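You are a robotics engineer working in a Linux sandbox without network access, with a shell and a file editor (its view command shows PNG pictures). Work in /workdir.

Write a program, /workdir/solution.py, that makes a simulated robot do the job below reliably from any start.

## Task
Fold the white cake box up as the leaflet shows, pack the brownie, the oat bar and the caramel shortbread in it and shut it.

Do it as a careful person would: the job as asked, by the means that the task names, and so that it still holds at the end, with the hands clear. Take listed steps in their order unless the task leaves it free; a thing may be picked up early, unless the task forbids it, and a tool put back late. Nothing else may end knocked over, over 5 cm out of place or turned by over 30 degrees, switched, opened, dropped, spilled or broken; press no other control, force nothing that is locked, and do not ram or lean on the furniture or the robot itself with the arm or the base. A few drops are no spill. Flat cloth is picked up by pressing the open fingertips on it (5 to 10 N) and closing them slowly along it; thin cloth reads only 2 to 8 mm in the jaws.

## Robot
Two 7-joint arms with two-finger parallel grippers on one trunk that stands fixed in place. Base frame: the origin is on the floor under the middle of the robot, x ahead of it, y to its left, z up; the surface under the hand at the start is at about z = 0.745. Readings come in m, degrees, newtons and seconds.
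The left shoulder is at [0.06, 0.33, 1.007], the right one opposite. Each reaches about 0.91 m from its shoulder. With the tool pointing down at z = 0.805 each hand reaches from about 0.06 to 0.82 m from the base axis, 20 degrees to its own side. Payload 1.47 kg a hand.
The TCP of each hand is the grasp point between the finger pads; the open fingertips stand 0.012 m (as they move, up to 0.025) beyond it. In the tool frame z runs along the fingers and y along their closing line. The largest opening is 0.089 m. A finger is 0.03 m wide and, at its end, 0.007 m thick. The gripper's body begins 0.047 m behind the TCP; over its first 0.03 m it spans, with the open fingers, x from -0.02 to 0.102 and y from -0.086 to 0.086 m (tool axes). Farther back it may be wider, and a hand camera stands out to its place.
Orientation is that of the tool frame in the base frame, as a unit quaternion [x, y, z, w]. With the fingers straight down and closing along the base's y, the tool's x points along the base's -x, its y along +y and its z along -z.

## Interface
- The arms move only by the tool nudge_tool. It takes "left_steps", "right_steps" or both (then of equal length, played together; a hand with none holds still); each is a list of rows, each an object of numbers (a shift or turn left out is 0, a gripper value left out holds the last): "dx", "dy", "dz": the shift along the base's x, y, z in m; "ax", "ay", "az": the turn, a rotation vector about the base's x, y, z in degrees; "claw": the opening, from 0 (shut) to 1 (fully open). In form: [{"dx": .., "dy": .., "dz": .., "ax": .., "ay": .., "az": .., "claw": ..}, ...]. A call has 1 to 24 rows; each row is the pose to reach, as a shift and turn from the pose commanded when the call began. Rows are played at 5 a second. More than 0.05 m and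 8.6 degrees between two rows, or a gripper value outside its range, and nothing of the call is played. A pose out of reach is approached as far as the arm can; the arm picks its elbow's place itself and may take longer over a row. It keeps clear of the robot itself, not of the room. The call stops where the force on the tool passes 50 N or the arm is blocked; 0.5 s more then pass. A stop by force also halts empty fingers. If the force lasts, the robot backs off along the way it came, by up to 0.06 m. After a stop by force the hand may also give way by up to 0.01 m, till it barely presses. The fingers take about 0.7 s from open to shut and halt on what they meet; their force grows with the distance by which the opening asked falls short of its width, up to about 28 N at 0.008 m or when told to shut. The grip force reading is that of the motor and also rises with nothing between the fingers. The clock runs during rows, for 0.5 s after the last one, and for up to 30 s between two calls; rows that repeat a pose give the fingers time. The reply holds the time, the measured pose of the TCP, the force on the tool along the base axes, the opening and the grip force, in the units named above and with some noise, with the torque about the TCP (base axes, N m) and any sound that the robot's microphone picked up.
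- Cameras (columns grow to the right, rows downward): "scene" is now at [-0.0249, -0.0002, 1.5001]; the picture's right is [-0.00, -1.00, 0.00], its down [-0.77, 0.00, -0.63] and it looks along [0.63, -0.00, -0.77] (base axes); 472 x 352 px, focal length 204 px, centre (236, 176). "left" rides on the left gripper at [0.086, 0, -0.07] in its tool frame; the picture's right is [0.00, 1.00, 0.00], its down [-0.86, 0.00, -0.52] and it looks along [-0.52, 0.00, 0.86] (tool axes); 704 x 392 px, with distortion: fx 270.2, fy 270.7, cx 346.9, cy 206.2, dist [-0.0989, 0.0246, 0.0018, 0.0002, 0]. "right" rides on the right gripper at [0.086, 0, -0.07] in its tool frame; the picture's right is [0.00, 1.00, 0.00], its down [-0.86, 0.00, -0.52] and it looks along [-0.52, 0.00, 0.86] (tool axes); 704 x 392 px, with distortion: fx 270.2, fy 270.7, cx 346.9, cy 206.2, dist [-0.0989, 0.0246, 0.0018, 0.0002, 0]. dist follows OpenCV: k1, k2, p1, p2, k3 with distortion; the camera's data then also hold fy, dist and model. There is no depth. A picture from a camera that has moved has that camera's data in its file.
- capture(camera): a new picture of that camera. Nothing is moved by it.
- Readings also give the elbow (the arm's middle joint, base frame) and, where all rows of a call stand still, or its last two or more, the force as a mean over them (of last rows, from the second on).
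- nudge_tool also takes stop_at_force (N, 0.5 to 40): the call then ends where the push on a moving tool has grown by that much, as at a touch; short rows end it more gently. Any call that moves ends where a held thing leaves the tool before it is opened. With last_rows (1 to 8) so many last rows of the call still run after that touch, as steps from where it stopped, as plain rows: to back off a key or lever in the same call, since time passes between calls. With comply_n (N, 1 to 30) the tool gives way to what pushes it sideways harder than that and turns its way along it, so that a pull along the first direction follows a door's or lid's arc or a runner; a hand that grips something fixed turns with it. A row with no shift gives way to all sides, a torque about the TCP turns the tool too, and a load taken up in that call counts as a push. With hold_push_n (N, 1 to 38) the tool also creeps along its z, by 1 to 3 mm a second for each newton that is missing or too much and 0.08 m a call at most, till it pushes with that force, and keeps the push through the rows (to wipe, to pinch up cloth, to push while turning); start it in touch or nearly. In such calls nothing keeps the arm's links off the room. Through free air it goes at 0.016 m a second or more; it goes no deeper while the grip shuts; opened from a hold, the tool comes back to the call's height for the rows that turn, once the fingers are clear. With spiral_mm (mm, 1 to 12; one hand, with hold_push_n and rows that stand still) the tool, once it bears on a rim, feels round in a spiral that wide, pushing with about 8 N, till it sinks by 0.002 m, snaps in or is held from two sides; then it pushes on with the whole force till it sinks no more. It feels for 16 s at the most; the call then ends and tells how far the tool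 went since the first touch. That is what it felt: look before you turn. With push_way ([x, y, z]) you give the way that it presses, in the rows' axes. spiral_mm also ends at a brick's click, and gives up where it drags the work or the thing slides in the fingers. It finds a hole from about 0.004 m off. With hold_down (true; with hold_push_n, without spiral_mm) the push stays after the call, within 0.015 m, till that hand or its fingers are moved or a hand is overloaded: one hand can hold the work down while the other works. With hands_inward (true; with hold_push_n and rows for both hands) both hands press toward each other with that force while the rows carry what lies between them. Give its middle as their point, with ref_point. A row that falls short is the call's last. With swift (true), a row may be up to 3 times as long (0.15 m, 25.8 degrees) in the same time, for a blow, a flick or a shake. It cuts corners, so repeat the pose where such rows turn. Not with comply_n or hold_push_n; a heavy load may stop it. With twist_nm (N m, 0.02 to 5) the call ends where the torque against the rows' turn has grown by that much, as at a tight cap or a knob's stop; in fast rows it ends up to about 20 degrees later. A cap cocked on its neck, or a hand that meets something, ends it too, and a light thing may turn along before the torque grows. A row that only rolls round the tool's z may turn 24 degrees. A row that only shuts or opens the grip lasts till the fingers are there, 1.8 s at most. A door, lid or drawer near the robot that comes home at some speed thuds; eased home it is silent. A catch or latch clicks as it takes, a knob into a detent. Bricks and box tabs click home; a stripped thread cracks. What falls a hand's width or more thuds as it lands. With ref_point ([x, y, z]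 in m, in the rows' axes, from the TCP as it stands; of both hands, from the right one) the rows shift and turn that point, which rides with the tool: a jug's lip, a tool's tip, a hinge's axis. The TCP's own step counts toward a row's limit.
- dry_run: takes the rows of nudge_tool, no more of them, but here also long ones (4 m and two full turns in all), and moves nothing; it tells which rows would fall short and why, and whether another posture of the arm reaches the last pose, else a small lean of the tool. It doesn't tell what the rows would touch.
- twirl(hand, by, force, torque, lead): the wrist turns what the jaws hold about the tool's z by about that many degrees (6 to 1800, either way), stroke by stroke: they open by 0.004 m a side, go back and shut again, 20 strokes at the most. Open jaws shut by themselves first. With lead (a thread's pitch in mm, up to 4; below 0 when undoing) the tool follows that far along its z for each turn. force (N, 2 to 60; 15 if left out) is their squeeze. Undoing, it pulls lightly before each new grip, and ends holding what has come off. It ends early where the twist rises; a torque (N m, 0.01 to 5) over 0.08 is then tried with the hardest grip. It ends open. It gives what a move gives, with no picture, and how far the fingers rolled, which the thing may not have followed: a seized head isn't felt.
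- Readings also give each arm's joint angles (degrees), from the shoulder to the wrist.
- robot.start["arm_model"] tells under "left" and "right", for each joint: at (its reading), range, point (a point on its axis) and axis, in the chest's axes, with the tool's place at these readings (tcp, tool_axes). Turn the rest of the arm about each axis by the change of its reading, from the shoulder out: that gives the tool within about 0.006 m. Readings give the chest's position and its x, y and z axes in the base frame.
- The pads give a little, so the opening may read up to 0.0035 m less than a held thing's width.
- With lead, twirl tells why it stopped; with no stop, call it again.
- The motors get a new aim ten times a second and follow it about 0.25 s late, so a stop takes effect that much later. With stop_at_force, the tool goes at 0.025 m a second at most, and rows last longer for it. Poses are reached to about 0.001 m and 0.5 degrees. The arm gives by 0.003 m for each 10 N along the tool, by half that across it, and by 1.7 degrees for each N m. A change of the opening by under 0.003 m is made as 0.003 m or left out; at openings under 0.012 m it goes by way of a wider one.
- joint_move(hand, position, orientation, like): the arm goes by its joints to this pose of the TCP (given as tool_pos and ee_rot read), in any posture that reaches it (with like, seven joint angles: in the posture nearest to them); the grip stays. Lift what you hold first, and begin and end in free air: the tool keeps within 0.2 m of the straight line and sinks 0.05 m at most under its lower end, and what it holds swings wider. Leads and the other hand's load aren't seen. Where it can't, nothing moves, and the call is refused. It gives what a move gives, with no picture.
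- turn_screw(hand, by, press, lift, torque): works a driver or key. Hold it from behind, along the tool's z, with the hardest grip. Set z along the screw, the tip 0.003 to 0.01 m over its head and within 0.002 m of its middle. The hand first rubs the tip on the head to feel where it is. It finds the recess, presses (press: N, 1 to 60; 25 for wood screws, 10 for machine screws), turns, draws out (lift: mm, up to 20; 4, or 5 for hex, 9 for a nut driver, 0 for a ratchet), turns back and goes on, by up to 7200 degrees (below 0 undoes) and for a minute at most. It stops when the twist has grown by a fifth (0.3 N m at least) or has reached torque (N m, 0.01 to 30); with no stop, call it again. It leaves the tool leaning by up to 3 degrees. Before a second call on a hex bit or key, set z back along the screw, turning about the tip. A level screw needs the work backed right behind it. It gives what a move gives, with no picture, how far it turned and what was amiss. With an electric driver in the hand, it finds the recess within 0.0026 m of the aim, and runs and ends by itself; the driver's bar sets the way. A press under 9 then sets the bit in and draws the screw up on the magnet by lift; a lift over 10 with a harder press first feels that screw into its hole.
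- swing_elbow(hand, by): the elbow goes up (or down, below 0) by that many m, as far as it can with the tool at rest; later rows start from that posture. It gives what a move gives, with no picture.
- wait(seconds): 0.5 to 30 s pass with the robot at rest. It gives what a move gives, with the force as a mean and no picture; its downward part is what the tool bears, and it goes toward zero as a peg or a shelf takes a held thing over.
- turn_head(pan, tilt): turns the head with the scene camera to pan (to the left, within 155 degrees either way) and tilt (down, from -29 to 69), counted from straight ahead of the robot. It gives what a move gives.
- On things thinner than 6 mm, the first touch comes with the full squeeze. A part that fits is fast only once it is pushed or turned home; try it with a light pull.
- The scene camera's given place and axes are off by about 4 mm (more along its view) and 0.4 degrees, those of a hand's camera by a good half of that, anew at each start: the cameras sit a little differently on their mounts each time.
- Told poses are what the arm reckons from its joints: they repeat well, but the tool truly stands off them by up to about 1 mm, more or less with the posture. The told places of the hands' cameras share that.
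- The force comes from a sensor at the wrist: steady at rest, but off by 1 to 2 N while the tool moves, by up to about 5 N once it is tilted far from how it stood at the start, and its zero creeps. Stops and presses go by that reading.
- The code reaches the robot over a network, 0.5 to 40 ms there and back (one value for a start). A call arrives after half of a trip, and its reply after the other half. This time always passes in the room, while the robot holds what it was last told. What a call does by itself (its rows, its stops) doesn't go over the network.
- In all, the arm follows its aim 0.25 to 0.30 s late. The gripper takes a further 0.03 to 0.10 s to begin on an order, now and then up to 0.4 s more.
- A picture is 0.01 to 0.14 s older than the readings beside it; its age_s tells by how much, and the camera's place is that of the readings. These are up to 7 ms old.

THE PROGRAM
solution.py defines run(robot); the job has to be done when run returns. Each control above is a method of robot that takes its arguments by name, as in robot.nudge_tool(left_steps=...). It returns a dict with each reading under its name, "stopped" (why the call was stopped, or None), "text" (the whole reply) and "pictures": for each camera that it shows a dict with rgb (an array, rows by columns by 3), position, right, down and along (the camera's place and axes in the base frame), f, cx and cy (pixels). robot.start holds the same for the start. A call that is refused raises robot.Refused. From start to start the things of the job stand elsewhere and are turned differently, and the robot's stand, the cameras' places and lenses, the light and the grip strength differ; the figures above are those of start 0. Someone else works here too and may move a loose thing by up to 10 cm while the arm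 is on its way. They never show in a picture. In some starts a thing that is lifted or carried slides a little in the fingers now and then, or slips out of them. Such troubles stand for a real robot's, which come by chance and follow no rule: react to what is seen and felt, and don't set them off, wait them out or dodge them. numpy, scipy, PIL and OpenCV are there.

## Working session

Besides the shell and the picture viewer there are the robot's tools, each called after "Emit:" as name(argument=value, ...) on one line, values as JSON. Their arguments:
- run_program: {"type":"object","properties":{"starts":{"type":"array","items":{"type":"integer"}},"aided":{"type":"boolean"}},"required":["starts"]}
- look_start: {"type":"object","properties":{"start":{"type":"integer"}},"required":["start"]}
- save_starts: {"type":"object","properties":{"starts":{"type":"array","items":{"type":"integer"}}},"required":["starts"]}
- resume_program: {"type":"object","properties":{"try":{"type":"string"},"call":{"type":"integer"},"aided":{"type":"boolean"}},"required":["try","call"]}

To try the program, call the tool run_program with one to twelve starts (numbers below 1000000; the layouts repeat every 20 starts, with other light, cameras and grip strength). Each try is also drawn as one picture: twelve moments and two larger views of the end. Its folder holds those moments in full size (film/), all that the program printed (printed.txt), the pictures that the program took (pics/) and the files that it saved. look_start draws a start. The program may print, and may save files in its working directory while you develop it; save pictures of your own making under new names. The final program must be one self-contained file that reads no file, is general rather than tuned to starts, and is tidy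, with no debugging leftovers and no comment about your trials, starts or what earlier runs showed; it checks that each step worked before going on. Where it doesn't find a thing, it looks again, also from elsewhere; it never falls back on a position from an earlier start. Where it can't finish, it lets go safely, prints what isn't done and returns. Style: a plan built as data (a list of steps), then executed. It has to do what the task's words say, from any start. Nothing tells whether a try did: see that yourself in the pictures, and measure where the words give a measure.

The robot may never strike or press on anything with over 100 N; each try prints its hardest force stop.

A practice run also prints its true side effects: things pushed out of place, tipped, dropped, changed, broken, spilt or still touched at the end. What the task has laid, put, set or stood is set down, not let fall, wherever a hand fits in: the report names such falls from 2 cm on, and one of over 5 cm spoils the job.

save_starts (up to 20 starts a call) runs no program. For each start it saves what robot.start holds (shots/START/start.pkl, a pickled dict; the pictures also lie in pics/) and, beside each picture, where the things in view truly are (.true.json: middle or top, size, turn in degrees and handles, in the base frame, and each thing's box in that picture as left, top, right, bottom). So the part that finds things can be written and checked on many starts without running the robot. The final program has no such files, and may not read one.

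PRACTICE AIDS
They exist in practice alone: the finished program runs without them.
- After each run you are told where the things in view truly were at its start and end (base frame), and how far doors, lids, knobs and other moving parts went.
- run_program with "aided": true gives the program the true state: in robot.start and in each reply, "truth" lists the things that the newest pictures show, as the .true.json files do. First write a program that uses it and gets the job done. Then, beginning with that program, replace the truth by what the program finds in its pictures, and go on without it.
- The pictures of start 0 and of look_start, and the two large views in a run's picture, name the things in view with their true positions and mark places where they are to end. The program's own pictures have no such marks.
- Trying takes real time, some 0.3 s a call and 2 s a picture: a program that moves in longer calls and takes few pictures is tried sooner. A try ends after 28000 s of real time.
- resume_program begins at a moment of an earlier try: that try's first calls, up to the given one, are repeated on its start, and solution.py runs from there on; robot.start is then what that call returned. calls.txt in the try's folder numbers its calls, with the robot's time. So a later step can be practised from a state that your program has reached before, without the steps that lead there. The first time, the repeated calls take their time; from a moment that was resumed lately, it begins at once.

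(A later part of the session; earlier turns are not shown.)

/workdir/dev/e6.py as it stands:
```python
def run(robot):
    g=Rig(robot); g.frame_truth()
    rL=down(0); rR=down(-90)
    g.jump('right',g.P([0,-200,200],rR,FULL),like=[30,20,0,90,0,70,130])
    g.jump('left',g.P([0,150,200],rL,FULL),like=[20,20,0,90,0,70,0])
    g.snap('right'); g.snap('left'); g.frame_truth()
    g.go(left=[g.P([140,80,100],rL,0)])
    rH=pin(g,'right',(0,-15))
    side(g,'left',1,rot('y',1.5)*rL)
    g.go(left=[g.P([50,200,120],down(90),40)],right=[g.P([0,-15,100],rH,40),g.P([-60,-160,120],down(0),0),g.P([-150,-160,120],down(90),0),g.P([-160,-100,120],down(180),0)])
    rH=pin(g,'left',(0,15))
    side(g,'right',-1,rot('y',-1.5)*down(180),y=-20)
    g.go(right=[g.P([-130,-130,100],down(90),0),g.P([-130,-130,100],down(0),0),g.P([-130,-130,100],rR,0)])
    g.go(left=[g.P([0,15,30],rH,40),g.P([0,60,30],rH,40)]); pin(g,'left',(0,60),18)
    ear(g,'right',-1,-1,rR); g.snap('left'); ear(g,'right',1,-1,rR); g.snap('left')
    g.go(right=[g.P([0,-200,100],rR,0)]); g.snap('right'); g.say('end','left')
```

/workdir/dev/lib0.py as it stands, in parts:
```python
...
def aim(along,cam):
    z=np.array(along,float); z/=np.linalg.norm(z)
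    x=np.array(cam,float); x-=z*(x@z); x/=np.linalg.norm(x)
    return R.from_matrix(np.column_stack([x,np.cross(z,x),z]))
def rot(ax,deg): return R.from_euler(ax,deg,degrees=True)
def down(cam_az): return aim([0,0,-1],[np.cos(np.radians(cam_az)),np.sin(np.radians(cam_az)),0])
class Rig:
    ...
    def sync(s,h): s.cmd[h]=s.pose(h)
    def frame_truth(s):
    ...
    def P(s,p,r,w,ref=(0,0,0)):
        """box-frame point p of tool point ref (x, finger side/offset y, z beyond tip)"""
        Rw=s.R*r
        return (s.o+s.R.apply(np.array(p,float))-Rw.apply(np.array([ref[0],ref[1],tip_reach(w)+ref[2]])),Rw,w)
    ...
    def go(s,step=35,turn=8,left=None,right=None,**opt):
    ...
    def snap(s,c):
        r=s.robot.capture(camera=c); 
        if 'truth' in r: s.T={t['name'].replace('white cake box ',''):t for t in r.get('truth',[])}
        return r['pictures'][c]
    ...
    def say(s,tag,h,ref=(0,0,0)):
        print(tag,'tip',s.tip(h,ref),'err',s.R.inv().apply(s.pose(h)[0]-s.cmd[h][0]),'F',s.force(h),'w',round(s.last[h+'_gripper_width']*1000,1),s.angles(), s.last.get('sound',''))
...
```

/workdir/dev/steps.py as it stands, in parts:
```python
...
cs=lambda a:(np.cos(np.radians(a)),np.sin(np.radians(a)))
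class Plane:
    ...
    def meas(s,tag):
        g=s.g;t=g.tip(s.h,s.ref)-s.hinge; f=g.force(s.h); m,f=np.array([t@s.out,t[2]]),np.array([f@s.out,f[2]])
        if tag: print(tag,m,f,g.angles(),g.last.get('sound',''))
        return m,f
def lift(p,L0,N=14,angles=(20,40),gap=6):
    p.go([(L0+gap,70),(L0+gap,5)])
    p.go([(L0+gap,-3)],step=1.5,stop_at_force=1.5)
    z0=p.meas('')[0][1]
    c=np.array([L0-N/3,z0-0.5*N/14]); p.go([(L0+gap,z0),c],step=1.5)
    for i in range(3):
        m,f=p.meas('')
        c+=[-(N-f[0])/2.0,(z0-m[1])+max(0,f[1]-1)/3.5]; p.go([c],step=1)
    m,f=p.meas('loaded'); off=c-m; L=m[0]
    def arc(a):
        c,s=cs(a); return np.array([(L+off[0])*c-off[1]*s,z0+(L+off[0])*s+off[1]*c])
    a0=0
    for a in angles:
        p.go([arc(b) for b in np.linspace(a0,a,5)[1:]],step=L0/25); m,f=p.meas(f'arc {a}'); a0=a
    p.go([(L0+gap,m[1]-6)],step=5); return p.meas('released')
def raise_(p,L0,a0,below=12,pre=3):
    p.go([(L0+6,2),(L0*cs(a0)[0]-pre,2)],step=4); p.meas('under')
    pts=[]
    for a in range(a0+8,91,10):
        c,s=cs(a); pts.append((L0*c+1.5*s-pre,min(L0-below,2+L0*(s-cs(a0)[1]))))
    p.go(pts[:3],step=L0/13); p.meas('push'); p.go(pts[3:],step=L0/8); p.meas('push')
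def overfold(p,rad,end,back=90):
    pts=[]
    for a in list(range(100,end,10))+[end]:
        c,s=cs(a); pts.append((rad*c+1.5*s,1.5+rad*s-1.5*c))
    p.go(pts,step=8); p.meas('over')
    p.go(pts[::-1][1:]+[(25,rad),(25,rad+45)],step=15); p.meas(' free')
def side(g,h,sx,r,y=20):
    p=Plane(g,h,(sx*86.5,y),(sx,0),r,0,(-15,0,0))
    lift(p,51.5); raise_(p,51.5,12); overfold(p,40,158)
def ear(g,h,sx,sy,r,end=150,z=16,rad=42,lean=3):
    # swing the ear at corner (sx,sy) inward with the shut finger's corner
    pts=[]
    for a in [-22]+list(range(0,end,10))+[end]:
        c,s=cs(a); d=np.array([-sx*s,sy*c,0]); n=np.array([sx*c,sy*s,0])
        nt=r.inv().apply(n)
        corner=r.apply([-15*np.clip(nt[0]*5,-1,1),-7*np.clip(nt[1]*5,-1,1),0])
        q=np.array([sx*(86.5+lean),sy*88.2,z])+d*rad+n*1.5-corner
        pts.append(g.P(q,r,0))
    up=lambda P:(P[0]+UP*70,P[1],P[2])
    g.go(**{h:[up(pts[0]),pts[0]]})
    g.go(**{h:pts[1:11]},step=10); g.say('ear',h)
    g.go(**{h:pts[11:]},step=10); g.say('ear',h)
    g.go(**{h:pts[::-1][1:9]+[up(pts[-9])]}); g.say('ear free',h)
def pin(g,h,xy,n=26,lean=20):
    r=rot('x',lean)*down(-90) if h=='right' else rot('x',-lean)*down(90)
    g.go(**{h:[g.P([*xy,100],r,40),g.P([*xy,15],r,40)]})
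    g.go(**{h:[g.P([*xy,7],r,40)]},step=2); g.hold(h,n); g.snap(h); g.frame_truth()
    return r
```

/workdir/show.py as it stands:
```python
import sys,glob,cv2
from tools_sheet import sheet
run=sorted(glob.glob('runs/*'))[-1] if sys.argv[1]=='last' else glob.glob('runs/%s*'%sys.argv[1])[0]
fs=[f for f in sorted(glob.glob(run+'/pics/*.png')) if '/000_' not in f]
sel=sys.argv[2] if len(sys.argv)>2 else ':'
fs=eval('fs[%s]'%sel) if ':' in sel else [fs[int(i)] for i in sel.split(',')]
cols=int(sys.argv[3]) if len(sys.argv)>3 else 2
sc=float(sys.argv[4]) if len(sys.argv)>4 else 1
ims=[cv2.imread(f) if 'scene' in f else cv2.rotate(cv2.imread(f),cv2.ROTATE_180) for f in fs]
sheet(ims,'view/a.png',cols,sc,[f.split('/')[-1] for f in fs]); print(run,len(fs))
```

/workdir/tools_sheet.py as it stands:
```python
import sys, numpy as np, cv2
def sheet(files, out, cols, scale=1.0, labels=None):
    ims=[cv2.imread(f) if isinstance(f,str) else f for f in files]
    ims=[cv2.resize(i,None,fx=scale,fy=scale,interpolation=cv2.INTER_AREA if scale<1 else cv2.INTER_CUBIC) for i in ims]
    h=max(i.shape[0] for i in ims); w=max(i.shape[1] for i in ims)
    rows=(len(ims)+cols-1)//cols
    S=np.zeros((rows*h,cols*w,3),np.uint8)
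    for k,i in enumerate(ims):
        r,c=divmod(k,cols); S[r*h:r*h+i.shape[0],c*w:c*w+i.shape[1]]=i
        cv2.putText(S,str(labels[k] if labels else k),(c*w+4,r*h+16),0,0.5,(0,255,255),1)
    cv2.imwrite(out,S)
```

Emit:
run_program(starts=[2], aided=true)

```text
start 2: the program crashed; ended at 123 s after 66 calls; force stops 1, the hardest at 50 N; side effects: cake box is still touched; cake box right side is still touched; cake box right front ear is still touched; picture: runs/015_start2/film.png
truly, at the start (base frame, m): white cake box middle [0.518, 0.152, 0.746], turned -1.0 degrees; brownie middle [0.614, -0.191, 0.765], turned 131.0 degrees; white cake box inside top [0.518, 0.153, 0.748], turned -1.0 degrees; oat bar middle [0.542, -0.245, 0.764], turned 124.0 degrees; caramel shortbread middle [0.469, -0.298, 0.764], turned 129.0 degrees; white cake box left side middle [0.406, 0.154, 0.746], turned to 0.0 degrees (shut 90.0, open 0.0); white cake box left front ear middle [0.403, 0.036, 0.746], turned to -0.0 degrees (shut 90.0, open 0.0); white cake box front wall middle [0.515, 0.034, 0.746], turned to -0.0 degrees (shut 90.0, open 0.0); white cake box wall top middle [0.515, 0.005, 0.746], turned to -0.0 degrees (shut 90.0, open 0.0); white cake box inner wall middle [0.514, -0.023, 0.746], turned to 0.0 degrees (shut 90.0, open 0.0); white cake box left back ear middle [0.408, 0.271, 0.746], turned to 0.0 degrees (shut 90.0, open 0.0); white cake box back wall middle [0.52, 0.269, 0.746], turned to -0.0 degrees (shut 90.0, open 0.0); white cake box right side middle [0.63, 0.149, 0.746], turned to 0.0 degrees (shut 90.0, open 0.0); serving slate middle [0.542, -0.245, 0.749], turned 127.0 degrees; white cake box right front ear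 middle [0.627, 0.032, 0.746], turned to -0.0 degrees (shut 90.0, open 0.0); white cake box right back ear middle [0.632, 0.266, 0.746], turned to 0.0 degrees (shut 90.0, open 0.0)
truly, at the end (base frame, m): white cake box middle [0.49, 0.168, 0.746], turned -14.0 degrees; brownie middle [0.614, -0.191, 0.765], turned 131.0 degrees; white cake box inside top [0.49, 0.17, 0.748], turned -14.0 degrees; oat bar middle [0.542, -0.245, 0.764], turned 124.0 degrees; caramel shortbread middle [0.469, -0.298, 0.764], turned 129.0 degrees; white cake box right front ear middle [0.561, 0.03, 0.767], turned to -6.5 degrees (shut 90.0, open 0.0); white cake box back wall middle [0.517, 0.282, 0.746], turned to 0.0 degrees (shut 90.0, open 0.0); white cake box right back ear middle [0.614, 0.258, 0.768], turned to -0.9 degrees (shut 90.0, open 0.0); white cake box right side middle [0.586, 0.144, 0.769], turned to 60.2 degrees (shut 90.0, open 0.0); white cake box front wall middle [0.462, 0.054, 0.747], turned to 0.1 degrees (shut 90.0, open 0.0); white cake box left back ear middle [0.408, 0.308, 0.747], turned to 0.2 degrees (shut 90.0, open 0.0); white cake box left side middle [0.381, 0.194, 0.747], turned to 0.2 degrees (shut 90.0, open 0.0); white cake box wall top middle [0.455, 0.026, 0.747], turned to -0.0 degrees (shut 90.0, open 0.0); white cake box inner wall middle [0.448, -0.002, 0.747], turned to -0.0 degrees (shut 90.0, open 0.0); white cake box lid middle [0.544, 0.391, 0.747], turned to -0.0 degrees (shut 90.0, open 0.0); white cake box right lid wing middle [0.644, 0.37, 0.747], turned to 0.1 degrees (shut 90.0, open 0.0)
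truly, parts that move: white cake box left side turns from 90 (shut) to 0 (open) degrees: 0 at the start, 0 to 12.2 on the way, 0.2 at the end; white cake box left front ear turns from 90 (shut) to 0 (open) degrees: -0 at the start, -0 to -0 on the way, 0 at the end; white cake box front wall turns from 90 (shut) to 0 (open) degrees: -0 at the start, -0 to 0.3 on the way, 0.1 at the end; white cake box wall top turns from 90 (shut) to 0 (open) degrees: -0 at the start, -0 to -0 on the way, -0 at the end; white cake box inner wall turns from 90 (shut) to 0 (open) degrees: 0 at the start, 0 to 0 on the way, -0 at the end; white cake box left back ear turns from 90 (shut) to 0 (open) degrees: 0 at the start, 0 to 0.2 on the way, 0.2 at the end; white cake box back wall turns from 90 (shut) to 0 (open) degrees: -0 at the start, -0 to 0.1 on the way, 0 at the end; white cake box right side turns from 90 (shut) to 0 (open) degrees: 0 at the start, 0 to 139.4 on the way, 60.2 at the end
. ] -1.0 t0 
frame [515.2 150.7 745. ] -0.68
loaded [47.6  0.5] [11.2  2.6] RBE=-1 RFE=-1 RS=71 | box [2.8 0.3 1. ] -1.0 t0 
arc 20 [44.2 11.5] [ 9.8 -2.5] LS=12 RBE=-1 RFE=-1 RS=71 | box [4.8 0.3 1. ] 0.0 t0 
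arc 40 [28.6 27. ] [0.2 0. ] RBE=-1 RFE=-1 RS=71 | box [6.8 0.4 1. ] 0.0 t0 
released [57.2 20.7] [-0.1  0. ] RBE=-1 RFE=-1 RS=71 | box [6.8 0.4 1. ] 0.0 t0 
under [47.3  1.6] [0.1 0.1] RBE=-1 RFE=-1 RS=71 | box [6.8 0.4 1. ] 0.0 t0 
push [37.4 25. ] [0.1 0. ] RBE=-1 RFE=-1 RS=71 | box [6.8 0.4 1. ] 0.0 t0 
push [-1.5 39.5] [0.2 0. ] RBE=-1 RFE=-1 RS=71 | box [6.8 0.4 1. ] 0.0 t0 
over [-37.   17.7] [0.2 0.1] RBE=-1 RFE=-1 RS=71 | box [6.8 0.4 1. ] 0.0 t0 
 free [25.2 85.8] [0.  0.3] RBE=-1 RFE=-1 RS=71 | box [6.8 0.4 1. ] 0.0 t0 
  NOTE ['stopped in row 3 (left hand): the held thing left the tool; the commanded pose is now the measured one']
 hold tip [ 0.6 60.4  7.5] err [0.6 0.4 0.5] F [-2.3  0.9 17.8] w 40.9 RBE=-1 RS=71 | box [1.8 1.3 1. ] 0.0 t0 
frame [517.4 151.6 745. ] -0.23
ear tip [ -47.2 -104.4   15.8] err [ 0.3  0.3 -0.2] F [-0.3 -0.2  0.4] w 0.0 RBE=-1 RFE=-1 RS=71 | box [-0.4  0.4  1. ] 0.0 t0 
ear tip [-59.9 -66.8  16.1] err [0.2 0.8 0.1] F [ 0.  -0.2  0.4] w 0.0 RBE=-1 RFE=-1 RS=71 | box [-0.4  0.4  1. ] 0.0 t0 
ear free tip [ -57.4 -118.9   86.1] err [0.1 0.1 0.1] F [-0.1 -0.4  0.4] w 0.0 RBE=-1 RFE=-1 RS=71 | box [-0.4 -0.6  1. ] 0.0 t0 
ear tip [  70.3 -123.9   34.2] err [ 21.9 -18.9  18.1] F [ 12.3 -24.1  24.3] w 0.0 RBE=-1 RFE=-6 RS=55 | box [-24.4   5.3   1. ] -15.0 t0 
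  NOTE ['stopped in row 4 (right hand): the force on the tool passed its limit at 50 N (the readings are from after the stop); the commanded pose is now the measured one']
Traceback (most recent call last):
  File "solution.py", line 180, in run
    ear(g,'right',-1,-1,rR); g.snap('left'); ear(g,'right',1,-1,rR); g.snap('left')
                                             ~~~^^^^^^^^^^^^^^^^^^^
  File "solution.py", line 159, in ear
    g.go(**{h:pts[11:]},step=10); g.say('ear',h)
    ~~~~^^^^^^^^^^^^^^^^^^^^^^^^
  File "solution.py", line 76, in go
    raise RuntimeError(why)
RuntimeError: stopped in row 4 (right hand): the force on the tool passed its limit at 50 N (the readings are from after the stop); the commanded pose is now the measured one
```

```bash
cd /workdir; head -22 runs/015_start2/printed.txt; python3 show.py last : 2 1
```

```text
frame [517.8 151.6 745. ] -1.13
jump right None [36.4, 12.8, -5.0, 102.7, 1.1, 64.6, 122.1] [ 0.3 -0.1 -0.2]
jump left None [9.8, -0.7, -6.3, 119.3, 0.1, 61.5, 2.4] [ 0.2  0.2 -0.1]
frame [518.  151.6 745. ] -1.24
 hold tip [  0.9 -14.    7.9] err [0.5 0.8 0.5] F [-1.4 -0.8 24.8] w 42.9  | box [0.  0.4 1. ] -1.0 t0 
frame [518.4 152.2 745. ] -1.12
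loaded [49.1  1.7] [13.7  0.2] RS=1 | box [-1.4  0.8  1. ] -1.0 t0 
arc 20 [47.  12.4] [12.8 -2. ] RS=14 | box [-2.4  0.8  1. ] -1.0 t0 
arc 40 [41.  27.2] [10.5  0.6] RS=32 | box [-2.4  0.8  1. ] -1.0 t0 
released [57.3 20.5] [0.2 0.4] RS=11 | box [-2.4  0.8  1. ] -1.0 t0 
under [47.6  1.6] [0.5 0.2] RS=10 | box [-2.4  0.8  1. ] -1.0 t0 
push [39.3 24.1] [ 5.6 -1.5] RS=36 | box [-2.4  0.8  1. ] -1.0 t0 
push [ 0.8 41.3] [3.7 1.5] RS=88 | box [-2.4  0.8  1. ] -1.0 t0 
over [-30.8  27.2] [ 4.  11.5] RBE=-8 RFE=-8 RS=139 | box [-2.4  0.8  1. ] -1.0 t0 
 free [24.5 85. ] [ 0.1 -0.1] RBE=-1 RFE=-1 RS=71 | box [-2.4  0.8  1. ] -1.0 t0 
  NOTE ['stopped in row 3 (right hand): the held thing left the tool; the commanded pose is now the measured one']
 hold tip [ 0.8 15.4  7.3] err [0.6 0.3 0.1] F [-4.   0.3 27.2] w 42.3 RBE=-1 RFE=-1 RS=71 | box [-3.4 -1.3  1. ] -1.0 t0 
frame [515.2 150.7 745. ] -0.68
loaded [47.6  0.5] [11.2  2.6] RBE=-1 RFE=-1 RS=71 | box [2.8 0.3 1. ] -1.0 t0 
arc 20 [44.2 11.5] [ 9.8 -2.5] LS=12 RBE=-1 RFE=-1 RS=71 | box [4.8 0.3 1. ] 0.0 t0 
arc 40 [28.6 27. ] [0.2 0. ] RBE=-1 RFE=-1 RS=71 | box [6.8 0.4 1. ] 0.0 t0 
released [57.2 20.7] [-0.1  0. ] RBE=-1 RFE=-1 RS=71 | box [6.8 0.4 1. ] 0.0 t0 
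runs/015_start2 6
```

View /workdir/view/a.png

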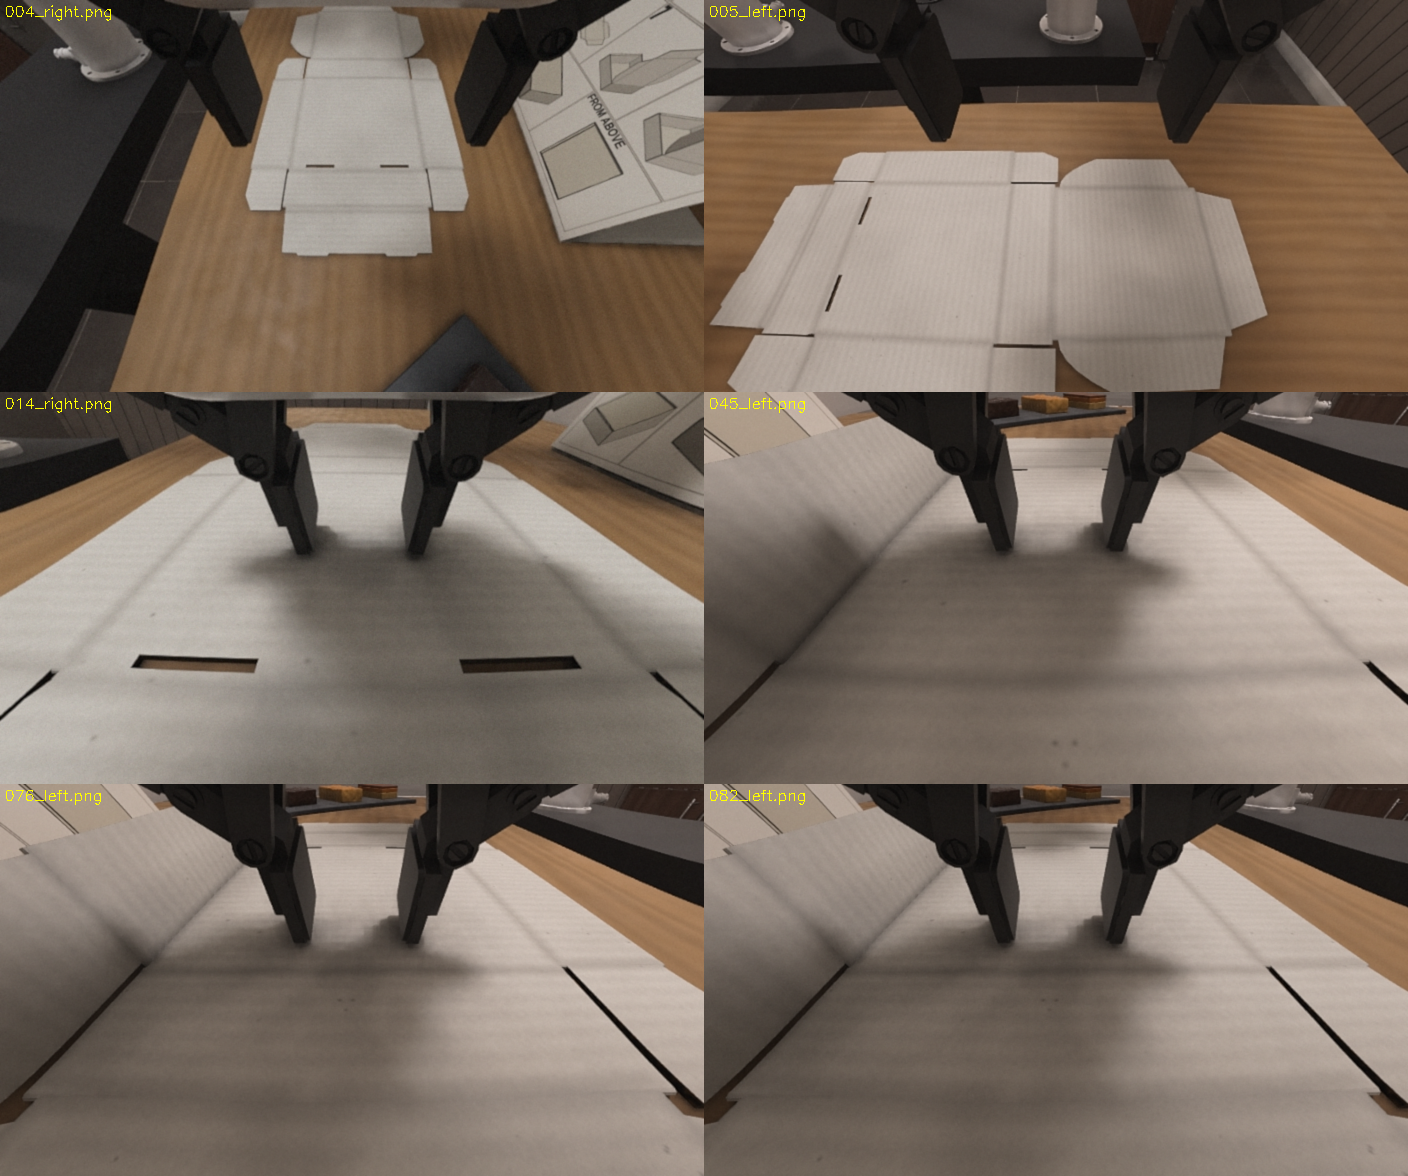

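```bash
cd /workdir; python3 - <<'E'
s=open('/workdir/dev/steps.py').read()
a=s.index("def lift("); b=s.index("def raise_(")
s=s[:a]+'''def lift(p,L0,N=12,end=42,gap=5):
    p.go([(L0+gap,70),(L0+gap,5)])
    p.go([(L0+gap,-3)],step=1.5,stop_at_force=1.5)
    z0=p.meas('')[0][1]
    push=dict(hold_push_n=N,push_way=list(map(float,p.g.R.apply(-p.out))))
    p.go([(L0+gap,z0+0.3)]*10,**push); m,f=p.meas('loaded'); p.g.sync(p.h)
    L=m[0]; z0=m[1]
    p.go([(L*cs(a)[0],z0+L*cs(a)[1]) for a in np.linspace(0,end,19)[1:]],step=20,**push); m,f=p.meas('lifted'); p.g.sync(p.h)
    p.go([(L0+gap,m[1]-6)],step=5); return p.meas('released')
'''+s[b:]
a=s.index("def ear("); b=s.index("def pin(")
s=s[:a]+'''def twist(g,h,hinge,axis,flap,r,rad,end,back,wide=50,approach=70,marks=(90,)):
    """grip a flap (direction flap from the hinge point) and turn it about axis"""
    hinge,axis,flap=(np.array(v,float) for v in(hinge,axis,flap))
    def at(a,w,off=0):
        T=R.from_rotvec(axis*np.radians(a))
        return g.P(hinge+T.apply(flap*rad-r.apply([0,0,off])),T*r,w)
    g.go(**{h:[at(0,wide,approach),at(0,wide)]})
    g.go(**{h:[at(0,wide*.6),at(0,wide*.3),at(0,3),at(0,0),at(0,0)]}); g.say('gripped',h)
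    a0=0
    for a in (*marks,end):
        g.go(**{h:[at(b,0) for b in np.linspace(a0,a,int((a-a0)/7.5)+2)[1:]]}); g.say(f'twist {a}',h); a0=a
    g.go(**{h:[at(b,0) for b in np.linspace(end,back,int((end-back)/7.5)+2)[1:]]}); g.say('back',h)
    g.go(**{h:[at(back,10),at(back,20),at(back,24),at(back,24,approach)]}); g.say('free',h)
def ear(g,h,sx,sy,end=150,lean=8):
    up=np.array([sx*cs(lean)[1],0,cs(lean)[0]]); flap=np.array([0,sy,0.])
    twist(g,h,np.array([sx*86.5,sy*88.2,1.5])+up*30,up*sx*sy,flap,aim(-up,-sx*flap),40,end,82,wide=60)
'''+s[b:]
s=s.replace("""    lift(p,51.5); raise_(p,51.5,12); overfold(p,40,158)""","""    lift(p,51.5); raise_(p,51.5,12)
    for i in range(n): overfold(p,40,end)
    p.go([(30,85)])""").replace("def side(g,h,sx,r,y=20):","def side(g,h,sx,r,y=20,n=1,end=150):")
s=s.replace("p.go(pts[::-1][1:]+[(25,rad),(25,rad+45)],step=15)","p.go(pts[::-1][1:]+[(30,rad)],step=10)")
open('/workdir/dev/steps.py','w').write(s)
s=open('/workdir/dev/e6.py').read()
s=s.replace("side(g,'left',1,rot('y',1.5)*rL)","side(g,'left',1,rot('y',1.5)*rL,n=4)")
s=s.replace("y=-20)","y=-20,n=1,end=175)")
s=s.replace("ear(g,'right',-1,-1,rR); g.snap('left'); ear(g,'right',1,-1,rR)","ear(g,'right',-1,-1); g.snap('left'); ear(g,'right',1,-1)")
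open('/workdir/dev/e6.py','w').write(s)
E
cat dev/lib0.py dev/steps.py dev/e6.py > solution.py
```

```text
(no output)
```

Emit:
run_program(starts=[2], aided=true)

```text
start 2: the program ran to its end; ended at 154 s after 74 calls; force stops 0; side effects: cake box is still touched; picture: runs/016_start2/film.png
truly, at the start (base frame, m): white cake box middle [0.518, 0.152, 0.746], turned -1.0 degrees; brownie middle [0.614, -0.191, 0.765], turned 131.0 degrees; white cake box inside top [0.518, 0.153, 0.748], turned -1.0 degrees; oat bar middle [0.542, -0.245, 0.764], turned 124.0 degrees; caramel shortbread middle [0.469, -0.298, 0.764], turned 129.0 degrees; white cake box left side middle [0.406, 0.154, 0.746], turned to 0.0 degrees (shut 90.0, open 0.0); white cake box left front ear middle [0.403, 0.036, 0.746], turned to -0.0 degrees (shut 90.0, open 0.0); white cake box front wall middle [0.515, 0.034, 0.746], turned to -0.0 degrees (shut 90.0, open 0.0); white cake box wall top middle [0.515, 0.005, 0.746], turned to -0.0 degrees (shut 90.0, open 0.0); white cake box inner wall middle [0.514, -0.023, 0.746], turned to 0.0 degrees (shut 90.0, open 0.0); white cake box left back ear middle [0.408, 0.271, 0.746], turned to 0.0 degrees (shut 90.0, open 0.0); white cake box back wall middle [0.52, 0.269, 0.746], turned to -0.0 degrees (shut 90.0, open 0.0); white cake box right side middle [0.63, 0.149, 0.746], turned to 0.0 degrees (shut 90.0, open 0.0); serving slate middle [0.542, -0.245, 0.749], turned 127.0 degrees; white cake box right front ear middle [0.627, 0.032, 0.746], turned to -0.0 degrees (shut 90.0, open 0.0); white cake box right back ear middle [0.632, 0.266, 0.746], turned to 0.0 degrees (shut 90.0, open 0.0)
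truly, at the end (base frame, m): white cake box middle [0.518, 0.151, 0.746], turned 0.0 degrees; brownie middle [0.614, -0.191, 0.765], turned 131.0 degrees; white cake box inside top [0.518, 0.153, 0.748], turned 0.0 degrees; oat bar middle [0.542, -0.245, 0.764], turned 124.0 degrees; caramel shortbread middle [0.469, -0.298, 0.764], turned 129.0 degrees; white cake box back wall middle [0.519, 0.268, 0.746], turned to 0.1 degrees (shut 90.0, open 0.0); white cake box right back ear middle [0.611, 0.268, 0.771], turned to -0.8 degrees (shut 90.0, open 0.0); white cake box right side middle [0.61, 0.151, 0.772], turned to 77.3 degrees (shut 90.0, open 0.0); white cake box left back ear middle [0.407, 0.268, 0.747], turned to 0.1 degrees (shut 90.0, open 0.0); white cake box inner wall middle [0.518, -0.023, 0.747], turned to -0.0 degrees (shut 90.0, open 0.0); white cake box left side middle [0.406, 0.151, 0.747], turned to 0.3 degrees (shut 90.0, open 0.0); white cake box wall top middle [0.518, 0.005, 0.747], turned to -0.0 degrees (shut 90.0, open 0.0); white cake box front wall middle [0.518, 0.034, 0.747], turned to 0.2 degrees (shut 90.0, open 0.0); white cake box right front ear middle [0.583, 0.056, 0.778], turned to 75.9 degrees (shut 90.0, open 0.0); white cake box lid middle [0.519, 0.38, 0.747], turned to -0.1 degrees (shut 90.0, open 0.0); white cake box left front ear middle [0.406, 0.034, 0.747], turned to 0.0 degrees (shut 90.0, open 0.0)
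truly, parts that move: white cake box left side turns from 90 (shut) to 0 (open) degrees: 0 at the start, 0 to 0.3 on the way, 0.3 at the end; white cake box left front ear turns from 90 (shut) to 0 (open) degrees: -0 at the start, -0 to -0 on the way, 0 at the end; white cake box front wall turns from 90 (shut) to 0 (open) degrees: -0 at the start, -0 to 0.3 on the way, 0.2 at the end; white cake box wall top turns from 90 (shut) to 0 (open) degrees: -0 at the start, -0 to -0 on the way, -0 at the end; white cake box inner wall turns from 90 (shut) to 0 (open) degrees: 0 at the start, 0 to 0 on the way, -0 at the end; white cake box left back ear turns from 90 (shut) to 0 (open) degrees: 0 at the start, 0 to 0.1 on the way, 0.1 at the end; white cake box back wall turns from 90 (shut) to 0 (open) degrees: -0 at the start, -0 to 0.1 on the way, 0.1 at the end; white cake box right side turns from 90 (shut) to 0 (open) degrees: 0 at the start, 0 to 137.8 on the way, 77.3 at the end
ld thing left the tool; the commanded pose is now the measured one']
 hold tip [ 0.6 15.   7.5] err [0.4 0.  0.3] F [-3.2 -0.3 26.1] w 42.0 RBE=-1 RFE=-1 RS=77 | box [-3.4 -2.3  1. ] -1.0 t0 
frame [515.4 150.4 745. ] -0.95
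loaded [47.5  0.9] [11.6  3.6] RBE=-1 RFE=-1 RS=77 | box [2.6 0.6 1. ] -1.0 t0 
lifted [-4.9 32.9] [0.1 0.2] RBE=-1 RFE=-1 RS=77 | box [7.6 0.7 1. ] 0.0 t0 
released [56.9 26.6] [0.1 0.1] RBE=-1 RFE=-1 RS=77 | box [7.6 0.7 1. ] 0.0 t0 
under [46.9  2.2] [0.2 0.1] RBE=-1 RFE=-1 RS=77 | box [7.6 0.7 1. ] 0.0 t0 
push [37.2 24.7] [0.1 0.1] RBE=-1 RFE=-1 RS=77 | box [7.6 0.7 1. ] 0.0 t0 
push [-2.3 39.1] [-0.   0.3] RBE=-1 RFE=-1 RS=77 | box [7.6 0.7 1. ] 0.0 t0 
over [-39.9   6.6] [0.  0.1] RBE=-1 RFE=-1 RS=77 | box [7.6 0.7 1. ] 0.0 t0 
 free [29.8 39.9] [-0.1  0.1] RBE=-1 RFE=-1 RS=77 | box [7.6 0.7 1. ] 0.0 t0 
  NOTE ['stopped in row 3 (left hand): the held thing left the tool; the commanded pose is now the measured one']
 hold tip [ 0.6 60.3  7.6] err [0.6 0.3 0.5] F [-1.7  0.3 18.5] w 41.2 RBE=-1 RS=77 | box [2.6 0.6 1. ] 0.0 t0 
frame [518.2 151.3 745. ] 0.04
gripped tip [ -90.5 -128.    31.5] err [0.1 0.2 0.3] F [-0.2 -0.1  0.2] w 0.0 RBE=-1 RFE=-1 RS=77 | box [-0.2 -0.3  1. ] 0.0 t0 
twist 90 tip [-51.7 -87.5  37. ] err [-0.8  0.5  0.2] F [-0.  -0.1  0.3] w 0.0 RBE=-1 RFE=-1 RS=77 | box [-0.2 -0.3  1. ] 0.0 t0 
twist 150 tip [-71.7 -53.   34.1] err [-0.6  0.4  0.1] F [-0.2 -0.2  0.2] w 0.0 RBE=-1 RFE=-1 RS=77 | box [-0.2 -0.3  1. ] 0.0 t0 
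back tip [-51.7 -93.4  37.3] err [-0.3  0.2  0.6] F [-0.3  0.1  0.4] w 0.0 RBE=-1 RFE=-1 RS=77 | box [-0.2 -0.3  1. ] 0.0 t0 
free tip [-61.3 -93.8 106.5] err [-0.2 -0.3  0.5] F [-0.1  0.   0.2] w 24.1 RBE=-1 RFE=-1 RS=77 | box [-0.2 -0.3  1. ] 0.0 t0 
gripped tip [  90.8 -127.9   31.7] err [0.3 0.3 0.7] F [0.4 0.1 1.6] w 2.9 RBE=-1 RS=82 | box [-0.2 -0.3  1. ] 0.0 t0 
twist 90 tip [ 51.8 -88.7  37.1] err [ 0.8 -0.5  0.5] F [ 0.3 -1.6  3.3] w 2.9 RBE=-1 RFE=90 RS=82 | box [-0.2 -0.3  1. ] 0.0 t0 
twist 150 tip [ 71.1 -54.7  34.1] err [ 0.1 -1.2  0.4] F [-0.3 -2.9  3.8] w 2.9 RBE=-1 RFE=150 RS=82 | box [-0.2 -0.3  1. ] 0.0 t0 
back tip [ 51.7 -94.3  36.8] err [ 0.1 -0.7  0.4] F [ 0.5 -2.1  3.6] w 3.2 RBE=-1 RFE=82 RS=82 | box [-0.2 -0.3  1. ] 0.0 t0 
free tip [ 60.4 -93.8 105.2] err [-0.7 -0.2 -0.8] F [-0.3  0.   0.4] w 24.1 RBE=-1 RFE=76 RS=77 | box [-0.2 -0.3  1. ] 0.0 t0 
end tip [-1.  59.3  7.6] err [-0.  -0.1  0. ] F [-1.5  0.5 18.1] w 41.2 RBE=-1 RFE=76 RS=77 | box [-0.2 -0.3  1. ] 0.0 t0
```

```bash
cd /workdir; head -26 runs/016_start2/printed.txt; cat runs/016_start2/calls.txt | tr '\n' ';'
```

```text
frame [517.8 151.6 745. ] -1.13
jump right None [36.4, 12.8, -5.0, 102.7, 1.1, 64.6, 122.1] [ 0.3 -0.1 -0.2]
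jump left None [9.8, -0.7, -6.3, 119.3, 0.1, 61.5, 2.4] [ 0.2  0.2 -0.1]
frame [518.  151.6 745. ] -1.24
 hold tip [  0.9 -14.    7.9] err [0.5 0.8 0.5] F [-1.4 -0.8 24.8] w 42.9  | box [0.  0.4 1. ] -1.0 t0 
frame [518.4 152.2 745. ] -1.12
loaded [48.9  5.5] [12.5 -0.7] RS=4 | box [-1.4 -0.2  1. ] -1.0 t0 
lifted [-10.9  33.9] [ 0.  -0.1] RS=2 | box [-1.4  0.8  1. ] -1.0 t0 
released [55.8 27.4] [0.1 0. ] RS=2 | box [-1.4  0.8  1. ] -1.0 t0 
under [49.   3.1] [3.8 0.2] RS=4 | box [-1.4  0.8  1. ] -1.0 t0 
push [41.7 26.8] [8.2 0. ] RS=32 | box [-1.4  0.8  1. ] -1.0 t0 
push [ 1.1 42. ] [4.1 1.8] RS=88 | box [-1.4  0.8  1. ] -1.0 t0 
over [-29.5  29.4] [3.7 7.7] RBE=-3 RFE=-3 RS=136 | box [-1.4  0.8  1. ] -1.0 t0 
 free [29.9 39.8] [-0.4  0.1] RBE=-1 RFE=-1 RS=69 | box [-1.4  0.8  1. ] -1.0 t0 
over [-30.1  28.9] [4.4 7.9] RBE=-5 RFE=-5 RS=138 | box [-1.4  0.8  1. ] -1.0 t0 
 free [30.1 39.4] [0.2 0. ] RBE=-1 RFE=-1 RS=73 | box [-1.4  0.8  1. ] -1.0 t0 
over [-30.3  29.2] [4.3 7.8] RBE=-5 RFE=-5 RS=137 | box [-1.4  0.8  1. ] -1.0 t0 
 free [29.9 40.4] [0.  0.2] RBE=-1 RFE=-1 RS=75 | box [-1.4  0.8  1. ] -1.0 t0 
over [-30.2  28.8] [4.7 8. ] RBE=-5 RFE=-5 RS=138 | box [-1.4  0.8  1. ] -1.0 t0 
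 free [29.6 39.6] [-0.  0.] RBE=-1 RFE=-1 RS=77 | box [-1.4  0.8  1. ] -1.0 t0 
  NOTE ['stopped in row 3 (right hand): the held thing left the tool; the commanded pose is now the measured one']
 hold tip [ 0.6 15.   7.5] err [0.4 0.  0.3] F [-3.2 -0.3 26.1] w 42.0 RBE=-1 RFE=-1 RS=77 | box [-3.4 -2.3  1. ] -1.0 t0 
frame [515.4 150.4 745. ] -0.95
loaded [47.5  0.9] [11.6  3.6] RBE=-1 RFE=-1 RS=77 | box [2.6 0.6 1. ] -1.0 t0 
lifted [-4.9 32.9] [0.1 0.2] RBE=-1 RFE=-1 RS=77 | box [7.6 0.7 1. ] 0.0 t0 
released [56.9 26.6] [0.1 0.1] RBE=-1 RFE=-1 RS=77 | box [7.6 0.7 1. ] 0.0 t0 
1 5.8 s joint_move;2 9.5 s joint_move;3 9.6 s capture;4 9.6 s capture;5 11.3 s nudge_tool;6 13.7 s nudge_tool;7 15.0 s nudge_tool;8 16.7 s nudge_tool;9 18.0 s nudge_tool;10 19.4 s nudge_tool;11 19.4 s capture;12 20.7 s nudge_tool;13 22.3 s nudge_tool;14 24.8 s nudge_tool;15 28.9 s nudge_tool;16 32.3 s nudge_tool;17 34.8 s nudge_tool;18 37.0 s nudge_tool;19 39.5 s nudge_tool;20 41.2 s nudge_tool;21 43.5 s nudge_tool;22 46.1 s nudge_tool;23 48.4 s nudge_tool;24 50.9 s nudge_tool;25 53.2 s nudge_tool;26 55.8 s nudge_tool;27 58.1 s nudge_tool;28 59.0 s nudge_tool;29 60.4 s nudge_tool;30 65.7 s nudge_tool;31 68.8 s nudge_tool;32 71.2 s nudge_tool;33 72.5 s nudge_tool;34 74.2 s nudge_tool;35 75.6 s nudge_tool;36 76.9 s nudge_tool;37 76.9 s capture;38 78.4 s nudge_tool;39 80.0 s nudge_tool;40 82.5 s nudge_tool;41 86.6 s nudge_tool;42 89.7 s nudge_tool;43 92.3 s nudge_tool;44 94.4 s nudge_tool;45 96.9 s nudge_tool;46 99.2 s nudge_tool;47 102.3 s nudge_tool;48 103.4 s nudge_tool;49 108.8 s nudge_tool;50 111.7 s nudge_tool;51 112.6 s nudge_tool;52 113.3 s nudge_tool;53 114.9 s nudge_tool;54 116.2 s nudge_tool;55 117.9 s nudge_tool;56 119.3 s nudge_tool;57 120.6 s nudge_tool;58 120.6 s capture;59 121.9 s nudge_tool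;60 124.0 s nudge_tool;61 127.1 s nudge_tool;62 129.6 s nudge_tool;63 132.1 s nudge_tool;64 134.2 s nudge_tool;65 134.2 s capture;66 137.9 s nudge_tool;67 140.8 s nudge_tool;68 144.0 s nudge_tool;69 146.3 s nudge_tool;70 148.8 s nudge_tool;71 151.1 s nudge_tool;72 151.1 s capture;73 154.3 s nudge_tool;74 154.3 s capture;
```

```bash
cd /workdir
cat > dev/e5.py <<'E'
def run(robot):
    g=Rig(robot); g.snap('right'); g.snap('left'); g.frame_truth(); g.w['right']=0; g.w['left']=40
    p=Plane(g,'right',(-86.5,-20),(-1,0),rot('y',-1.5)*down(180),0,(-15,0,0))
    m,f=p.meas('start'); g.say('hold','left')
    for i in range(12):
        pp,r=g.cmd['right']
        g.go(right=[(pp+g.R.apply([1.5,0,0.0]),r,0)])
        p.meas(f'in {i}'); g.say('    hold','left')
E
cat dev/lib0.py dev/steps.py dev/e5.py > solution.py
```

```text
(no output)
```

Emit:
resume_program(try="016_start2", call=39, aided=true)

```text
start 2: the program ran to its end; ended at 90 s after 14 calls; force stops 0; side effects: cake box is still touched; cake box left side is still touched; picture: runs/017_start2/film.png
truly, at the start (base frame, m): white cake box middle [0.518, 0.152, 0.746], turned -1.0 degrees; brownie middle [0.614, -0.191, 0.765], turned 131.0 degrees; white cake box inside top [0.518, 0.153, 0.748], turned -1.0 degrees; oat bar middle [0.542, -0.245, 0.764], turned 124.0 degrees; caramel shortbread middle [0.469, -0.298, 0.764], turned 129.0 degrees; white cake box left side middle [0.406, 0.154, 0.746], turned to 0.0 degrees (shut 90.0, open 0.0); white cake box left front ear middle [0.403, 0.036, 0.746], turned to -0.0 degrees (shut 90.0, open 0.0); white cake box front wall middle [0.515, 0.034, 0.746], turned to -0.0 degrees (shut 90.0, open 0.0); white cake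 box wall top middle [0.515, 0.005, 0.746], turned to -0.0 degrees (shut 90.0, open 0.0); white cake box inner wall middle [0.514, -0.023, 0.746], turned to 0.0 degrees (shut 90.0, open 0.0); white cake box left back ear middle [0.408, 0.271, 0.746], turned to 0.0 degrees (shut 90.0, open 0.0); white cake box back wall middle [0.52, 0.269, 0.746], turned to -0.0 degrees (shut 90.0, open 0.0); white cake box right side middle [0.63, 0.149, 0.746], turned to 0.0 degrees (shut 90.0, open 0.0); serving slate middle [0.542, -0.245, 0.749], turned 127.0 degrees; white cake box right front ear middle [0.627, 0.032, 0.746], turned to -0.0 degrees (shut 90.0, open 0.0); white cake box right back ear middle [0.632, 0.266, 0.746], turned to 0.0 degrees (shut 90.0, open 0.0)
truly, at the end (base frame, m): white cake box middle [0.519, 0.151, 0.746], turned -1.0 degrees; brownie middle [0.614, -0.191, 0.765], turned 131.0 degrees; white cake box inside top [0.519, 0.153, 0.748], turned -1.0 degrees; oat bar middle [0.542, -0.245, 0.764], turned 124.0 degrees; caramel shortbread middle [0.469, -0.298, 0.764], turned 129.0 degrees; white cake box left side middle [0.407, 0.153, 0.746], turned to 0.0 degrees (shut 90.0, open 0.0); white cake box right side middle [0.612, 0.15, 0.771], turned to 77.0 degrees (shut 90.0, open 0.0); white cake box back wall middle [0.521, 0.268, 0.746], turned to 0.1 degrees (shut 90.0, open 0.0); white cake box left front ear middle [0.406, 0.035, 0.747], turned to 0.0 degrees (shut 90.0, open 0.0); white cake box right back ear middle [0.614, 0.266, 0.771], turned to -0.8 degrees (shut 90.0, open 0.0); white cake box left back ear middle [0.409, 0.27, 0.747], turned to 0.1 degrees (shut 90.0, open 0.0); white cake box front wall middle [0.518, 0.034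, 0.747], turned to 0.1 degrees (shut 90.0, open 0.0); white cake box wall top middle [0.517, 0.005, 0.747], turned to -0.0 degrees (shut 90.0, open 0.0); white cake box inner wall middle [0.517, -0.023, 0.747], turned to -0.0 degrees (shut 90.0, open 0.0); white cake box lid middle [0.523, 0.38, 0.747], turned to -0.1 degrees (shut 90.0, open 0.0); white cake box left lid wing middle [0.421, 0.385, 0.747], turned to 0.0 degrees (shut 90.0, open 0.0)
truly, parts that move: white cake box left side turns from 90 (shut) to 0 (open) degrees: 0 at the start, 0 to 0.1 on the way, 0 at the end; white cake box left front ear turns from 90 (shut) to 0 (open) degrees: -0 at the start, -0 to -0 on the way, 0 at the end; white cake box front wall turns from 90 (shut) to 0 (open) degrees: -0 at the start, -0 to 0.1 on the way, 0.1 at the end; white cake box wall top turns from 90 (shut) to 0 (open) degrees: -0 at the start, -0 to -0 on the way, -0 at the end; white cake box inner wall turns from 90 (shut) to 0 (open) degrees: 0 at the start, 0 to 0 on the way, -0 at the end; white cake box left back ear turns from 90 (shut) to 0 (open) degrees: 0 at the start, 0 to 0.1 on the way, 0.1 at the end; white cake box back wall turns from 90 (shut) to 0 (open) degrees: -0 at the start, -0 to 0.1 on the way, 0.1 at the end; white cake box right side turns from 90 (shut) to 0 (open) degrees: 0 at the start, 0 to 137.8 on the way, 77 at the end
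-1 RFE=-1 RS=77 | box [-0.4 -0.4  1. ] -1.0 t0 
in 0 [55.6  1.2] [0.1 0.1] RBE=-1 RFE=-1 RS=77 | box [-0.4 -0.4  1. ] -1.0 t0 
    hold tip [ 3.4 17.1  7.2] err [0. 0. 0.] F [-3.2 -0.3 26.1] w 42.0 RBE=-1 RFE=-1 RS=77 | box [-0.4 -0.4  1. ] -1.0 t0 
in 1 [53.9  1. ] [0.6 1.6] RBE=-1 RFE=-1 RS=77 | box [-0.4 -0.4  1. ] -1.0 t0 
    hold tip [ 3.4 17.1  7.2] err [0. 0. 0.] F [-3.2 -0.2 26.1] w 42.0 RBE=-1 RFE=-1 RS=77 | box [-0.4 -0.4  1. ] -1.0 t0 
in 2 [52.2  0.8] [1.8 3.7] RBE=-1 RFE=-1 RS=77 | box [-0.4 -0.4  1. ] -1.0 t0 
    hold tip [ 3.4 17.1  7.2] err [0. 0. 0.] F [-3.3 -0.1 26.8] w 42.0 RBE=-1 RFE=-1 RS=77 | box [-0.4 -0.4  1. ] -1.0 t0 
in 3 [50.7  0.6] [1.8 2.7] RBE=-1 RFE=-1 RS=77 | box [ 0.6 -0.4  1. ] -1.0 t0 
    hold tip [ 3.4 17.1  7.2] err [0. 0. 0.] F [-3.2 -0.3 26. ] w 42.0 RBE=-1 RFE=-1 RS=77 | box [ 0.6 -0.4  1. ] -1.0 t0 
in 4 [50.7  0.6] [3.3 4.3] RBE=-1 RFE=-1 RS=77 | box [ 0.6 -0.4  1. ] -1.0 t0 
    hold tip [ 3.3 17.1  7.3] err [-0.1 -0.   0.1] F [-2.8 -0.3 25.5] w 42.0 RBE=-1 RFE=-1 RS=77 | box [ 0.6 -0.4  1. ] -1.0 t0 
in 5 [50.6  0.7] [4.9 4.1] RBE=-1 RFE=-1 RS=77 | box [ 0.6 -0.4  1. ] -1.0 t0 
    hold tip [ 3.3 17.1  7.3] err [-0.1 -0.   0.1] F [-3.  -0.1 25.8] w 42.0 RBE=-1 RFE=-1 RS=77 | box [ 0.6 -0.4  1. ] -1.0 t0 
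in 6 [50.6  0.6] [7.3 4.7] RBE=-1 RFE=-1 RS=77 | box [ 0.6 -0.4  1. ] -1.0 t0 
    hold tip [ 3.3 17.1  7.3] err [-0.1 -0.   0.1] F [-2.9  0.1 25.7] w 42.0 RBE=-1 RFE=-1 RS=77 | box [ 0.6 -0.4  1. ] -1.0 t0 
in 7 [50.5  0.6] [9.2 6. ] RBE=-1 RFE=-1 RS=77 | box [ 0.6 -0.4  1. ] -1.0 t0 
    hold tip [ 3.4 17.1  7.3] err [0.  0.  0.1] F [-2.9 -0.  25.6] w 42.0 RBE=-1 RFE=-1 RS=77 | box [ 0.6 -0.4  1. ] -1.0 t0 
in 8 [50.4  0.6] [10.5  6.6] RBE=-1 RFE=-1 RS=77 | box [ 0.6 -0.4  1. ] -1.0 t0 
    hold tip [ 3.4 17.1  7.3] err [0.  0.  0.1] F [-2.5 -0.  25.5] w 42.0 RBE=-1 RFE=-1 RS=77 | box [ 0.6 -0.4  1. ] -1.0 t0 
in 9 [49.3  0.7] [11.8  6.7] RBE=-1 RFE=-1 RS=77 | box [1.6 0.6 1. ] -1.0 t0 
    hold tip [ 4.4 17.3  7.4] err [0.9 0.1 0.2] F [-1.2 -0.  24.5] w 42.3 RBE=-1 RFE=-1 RS=77 | box [1.6 0.6 1. ] -1.0 t0 
in 10 [48.8  0.6] [12.7  6.9] RBE=-1 RFE=-1 RS=77 | box [1.6 0.6 1. ] -1.0 t0 
    hold tip [ 4.9 17.4  7.4] err [1.4 0.2 0.1] F [-1.   0.7 26.1] w 42.9 RBE=-1 RFE=-1 RS=77 | box [1.6 0.6 1. ] -1.0 t0 
in 11 [46.7  0.7] [11.4  6. ] RBE=-1 RFE=-1 RS=77 | box [3.6 0.6 1. ] -1.0 t0 
    hold tip [ 6.1 17.6  7.2] err [ 2.4  0.3 -0.1] F [ 0.8  0.7 24.5] w 42.9 RBE=-1 RFE=-1 RS=77 | box [3.6 0.6 1. ] -1.0 t0
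```

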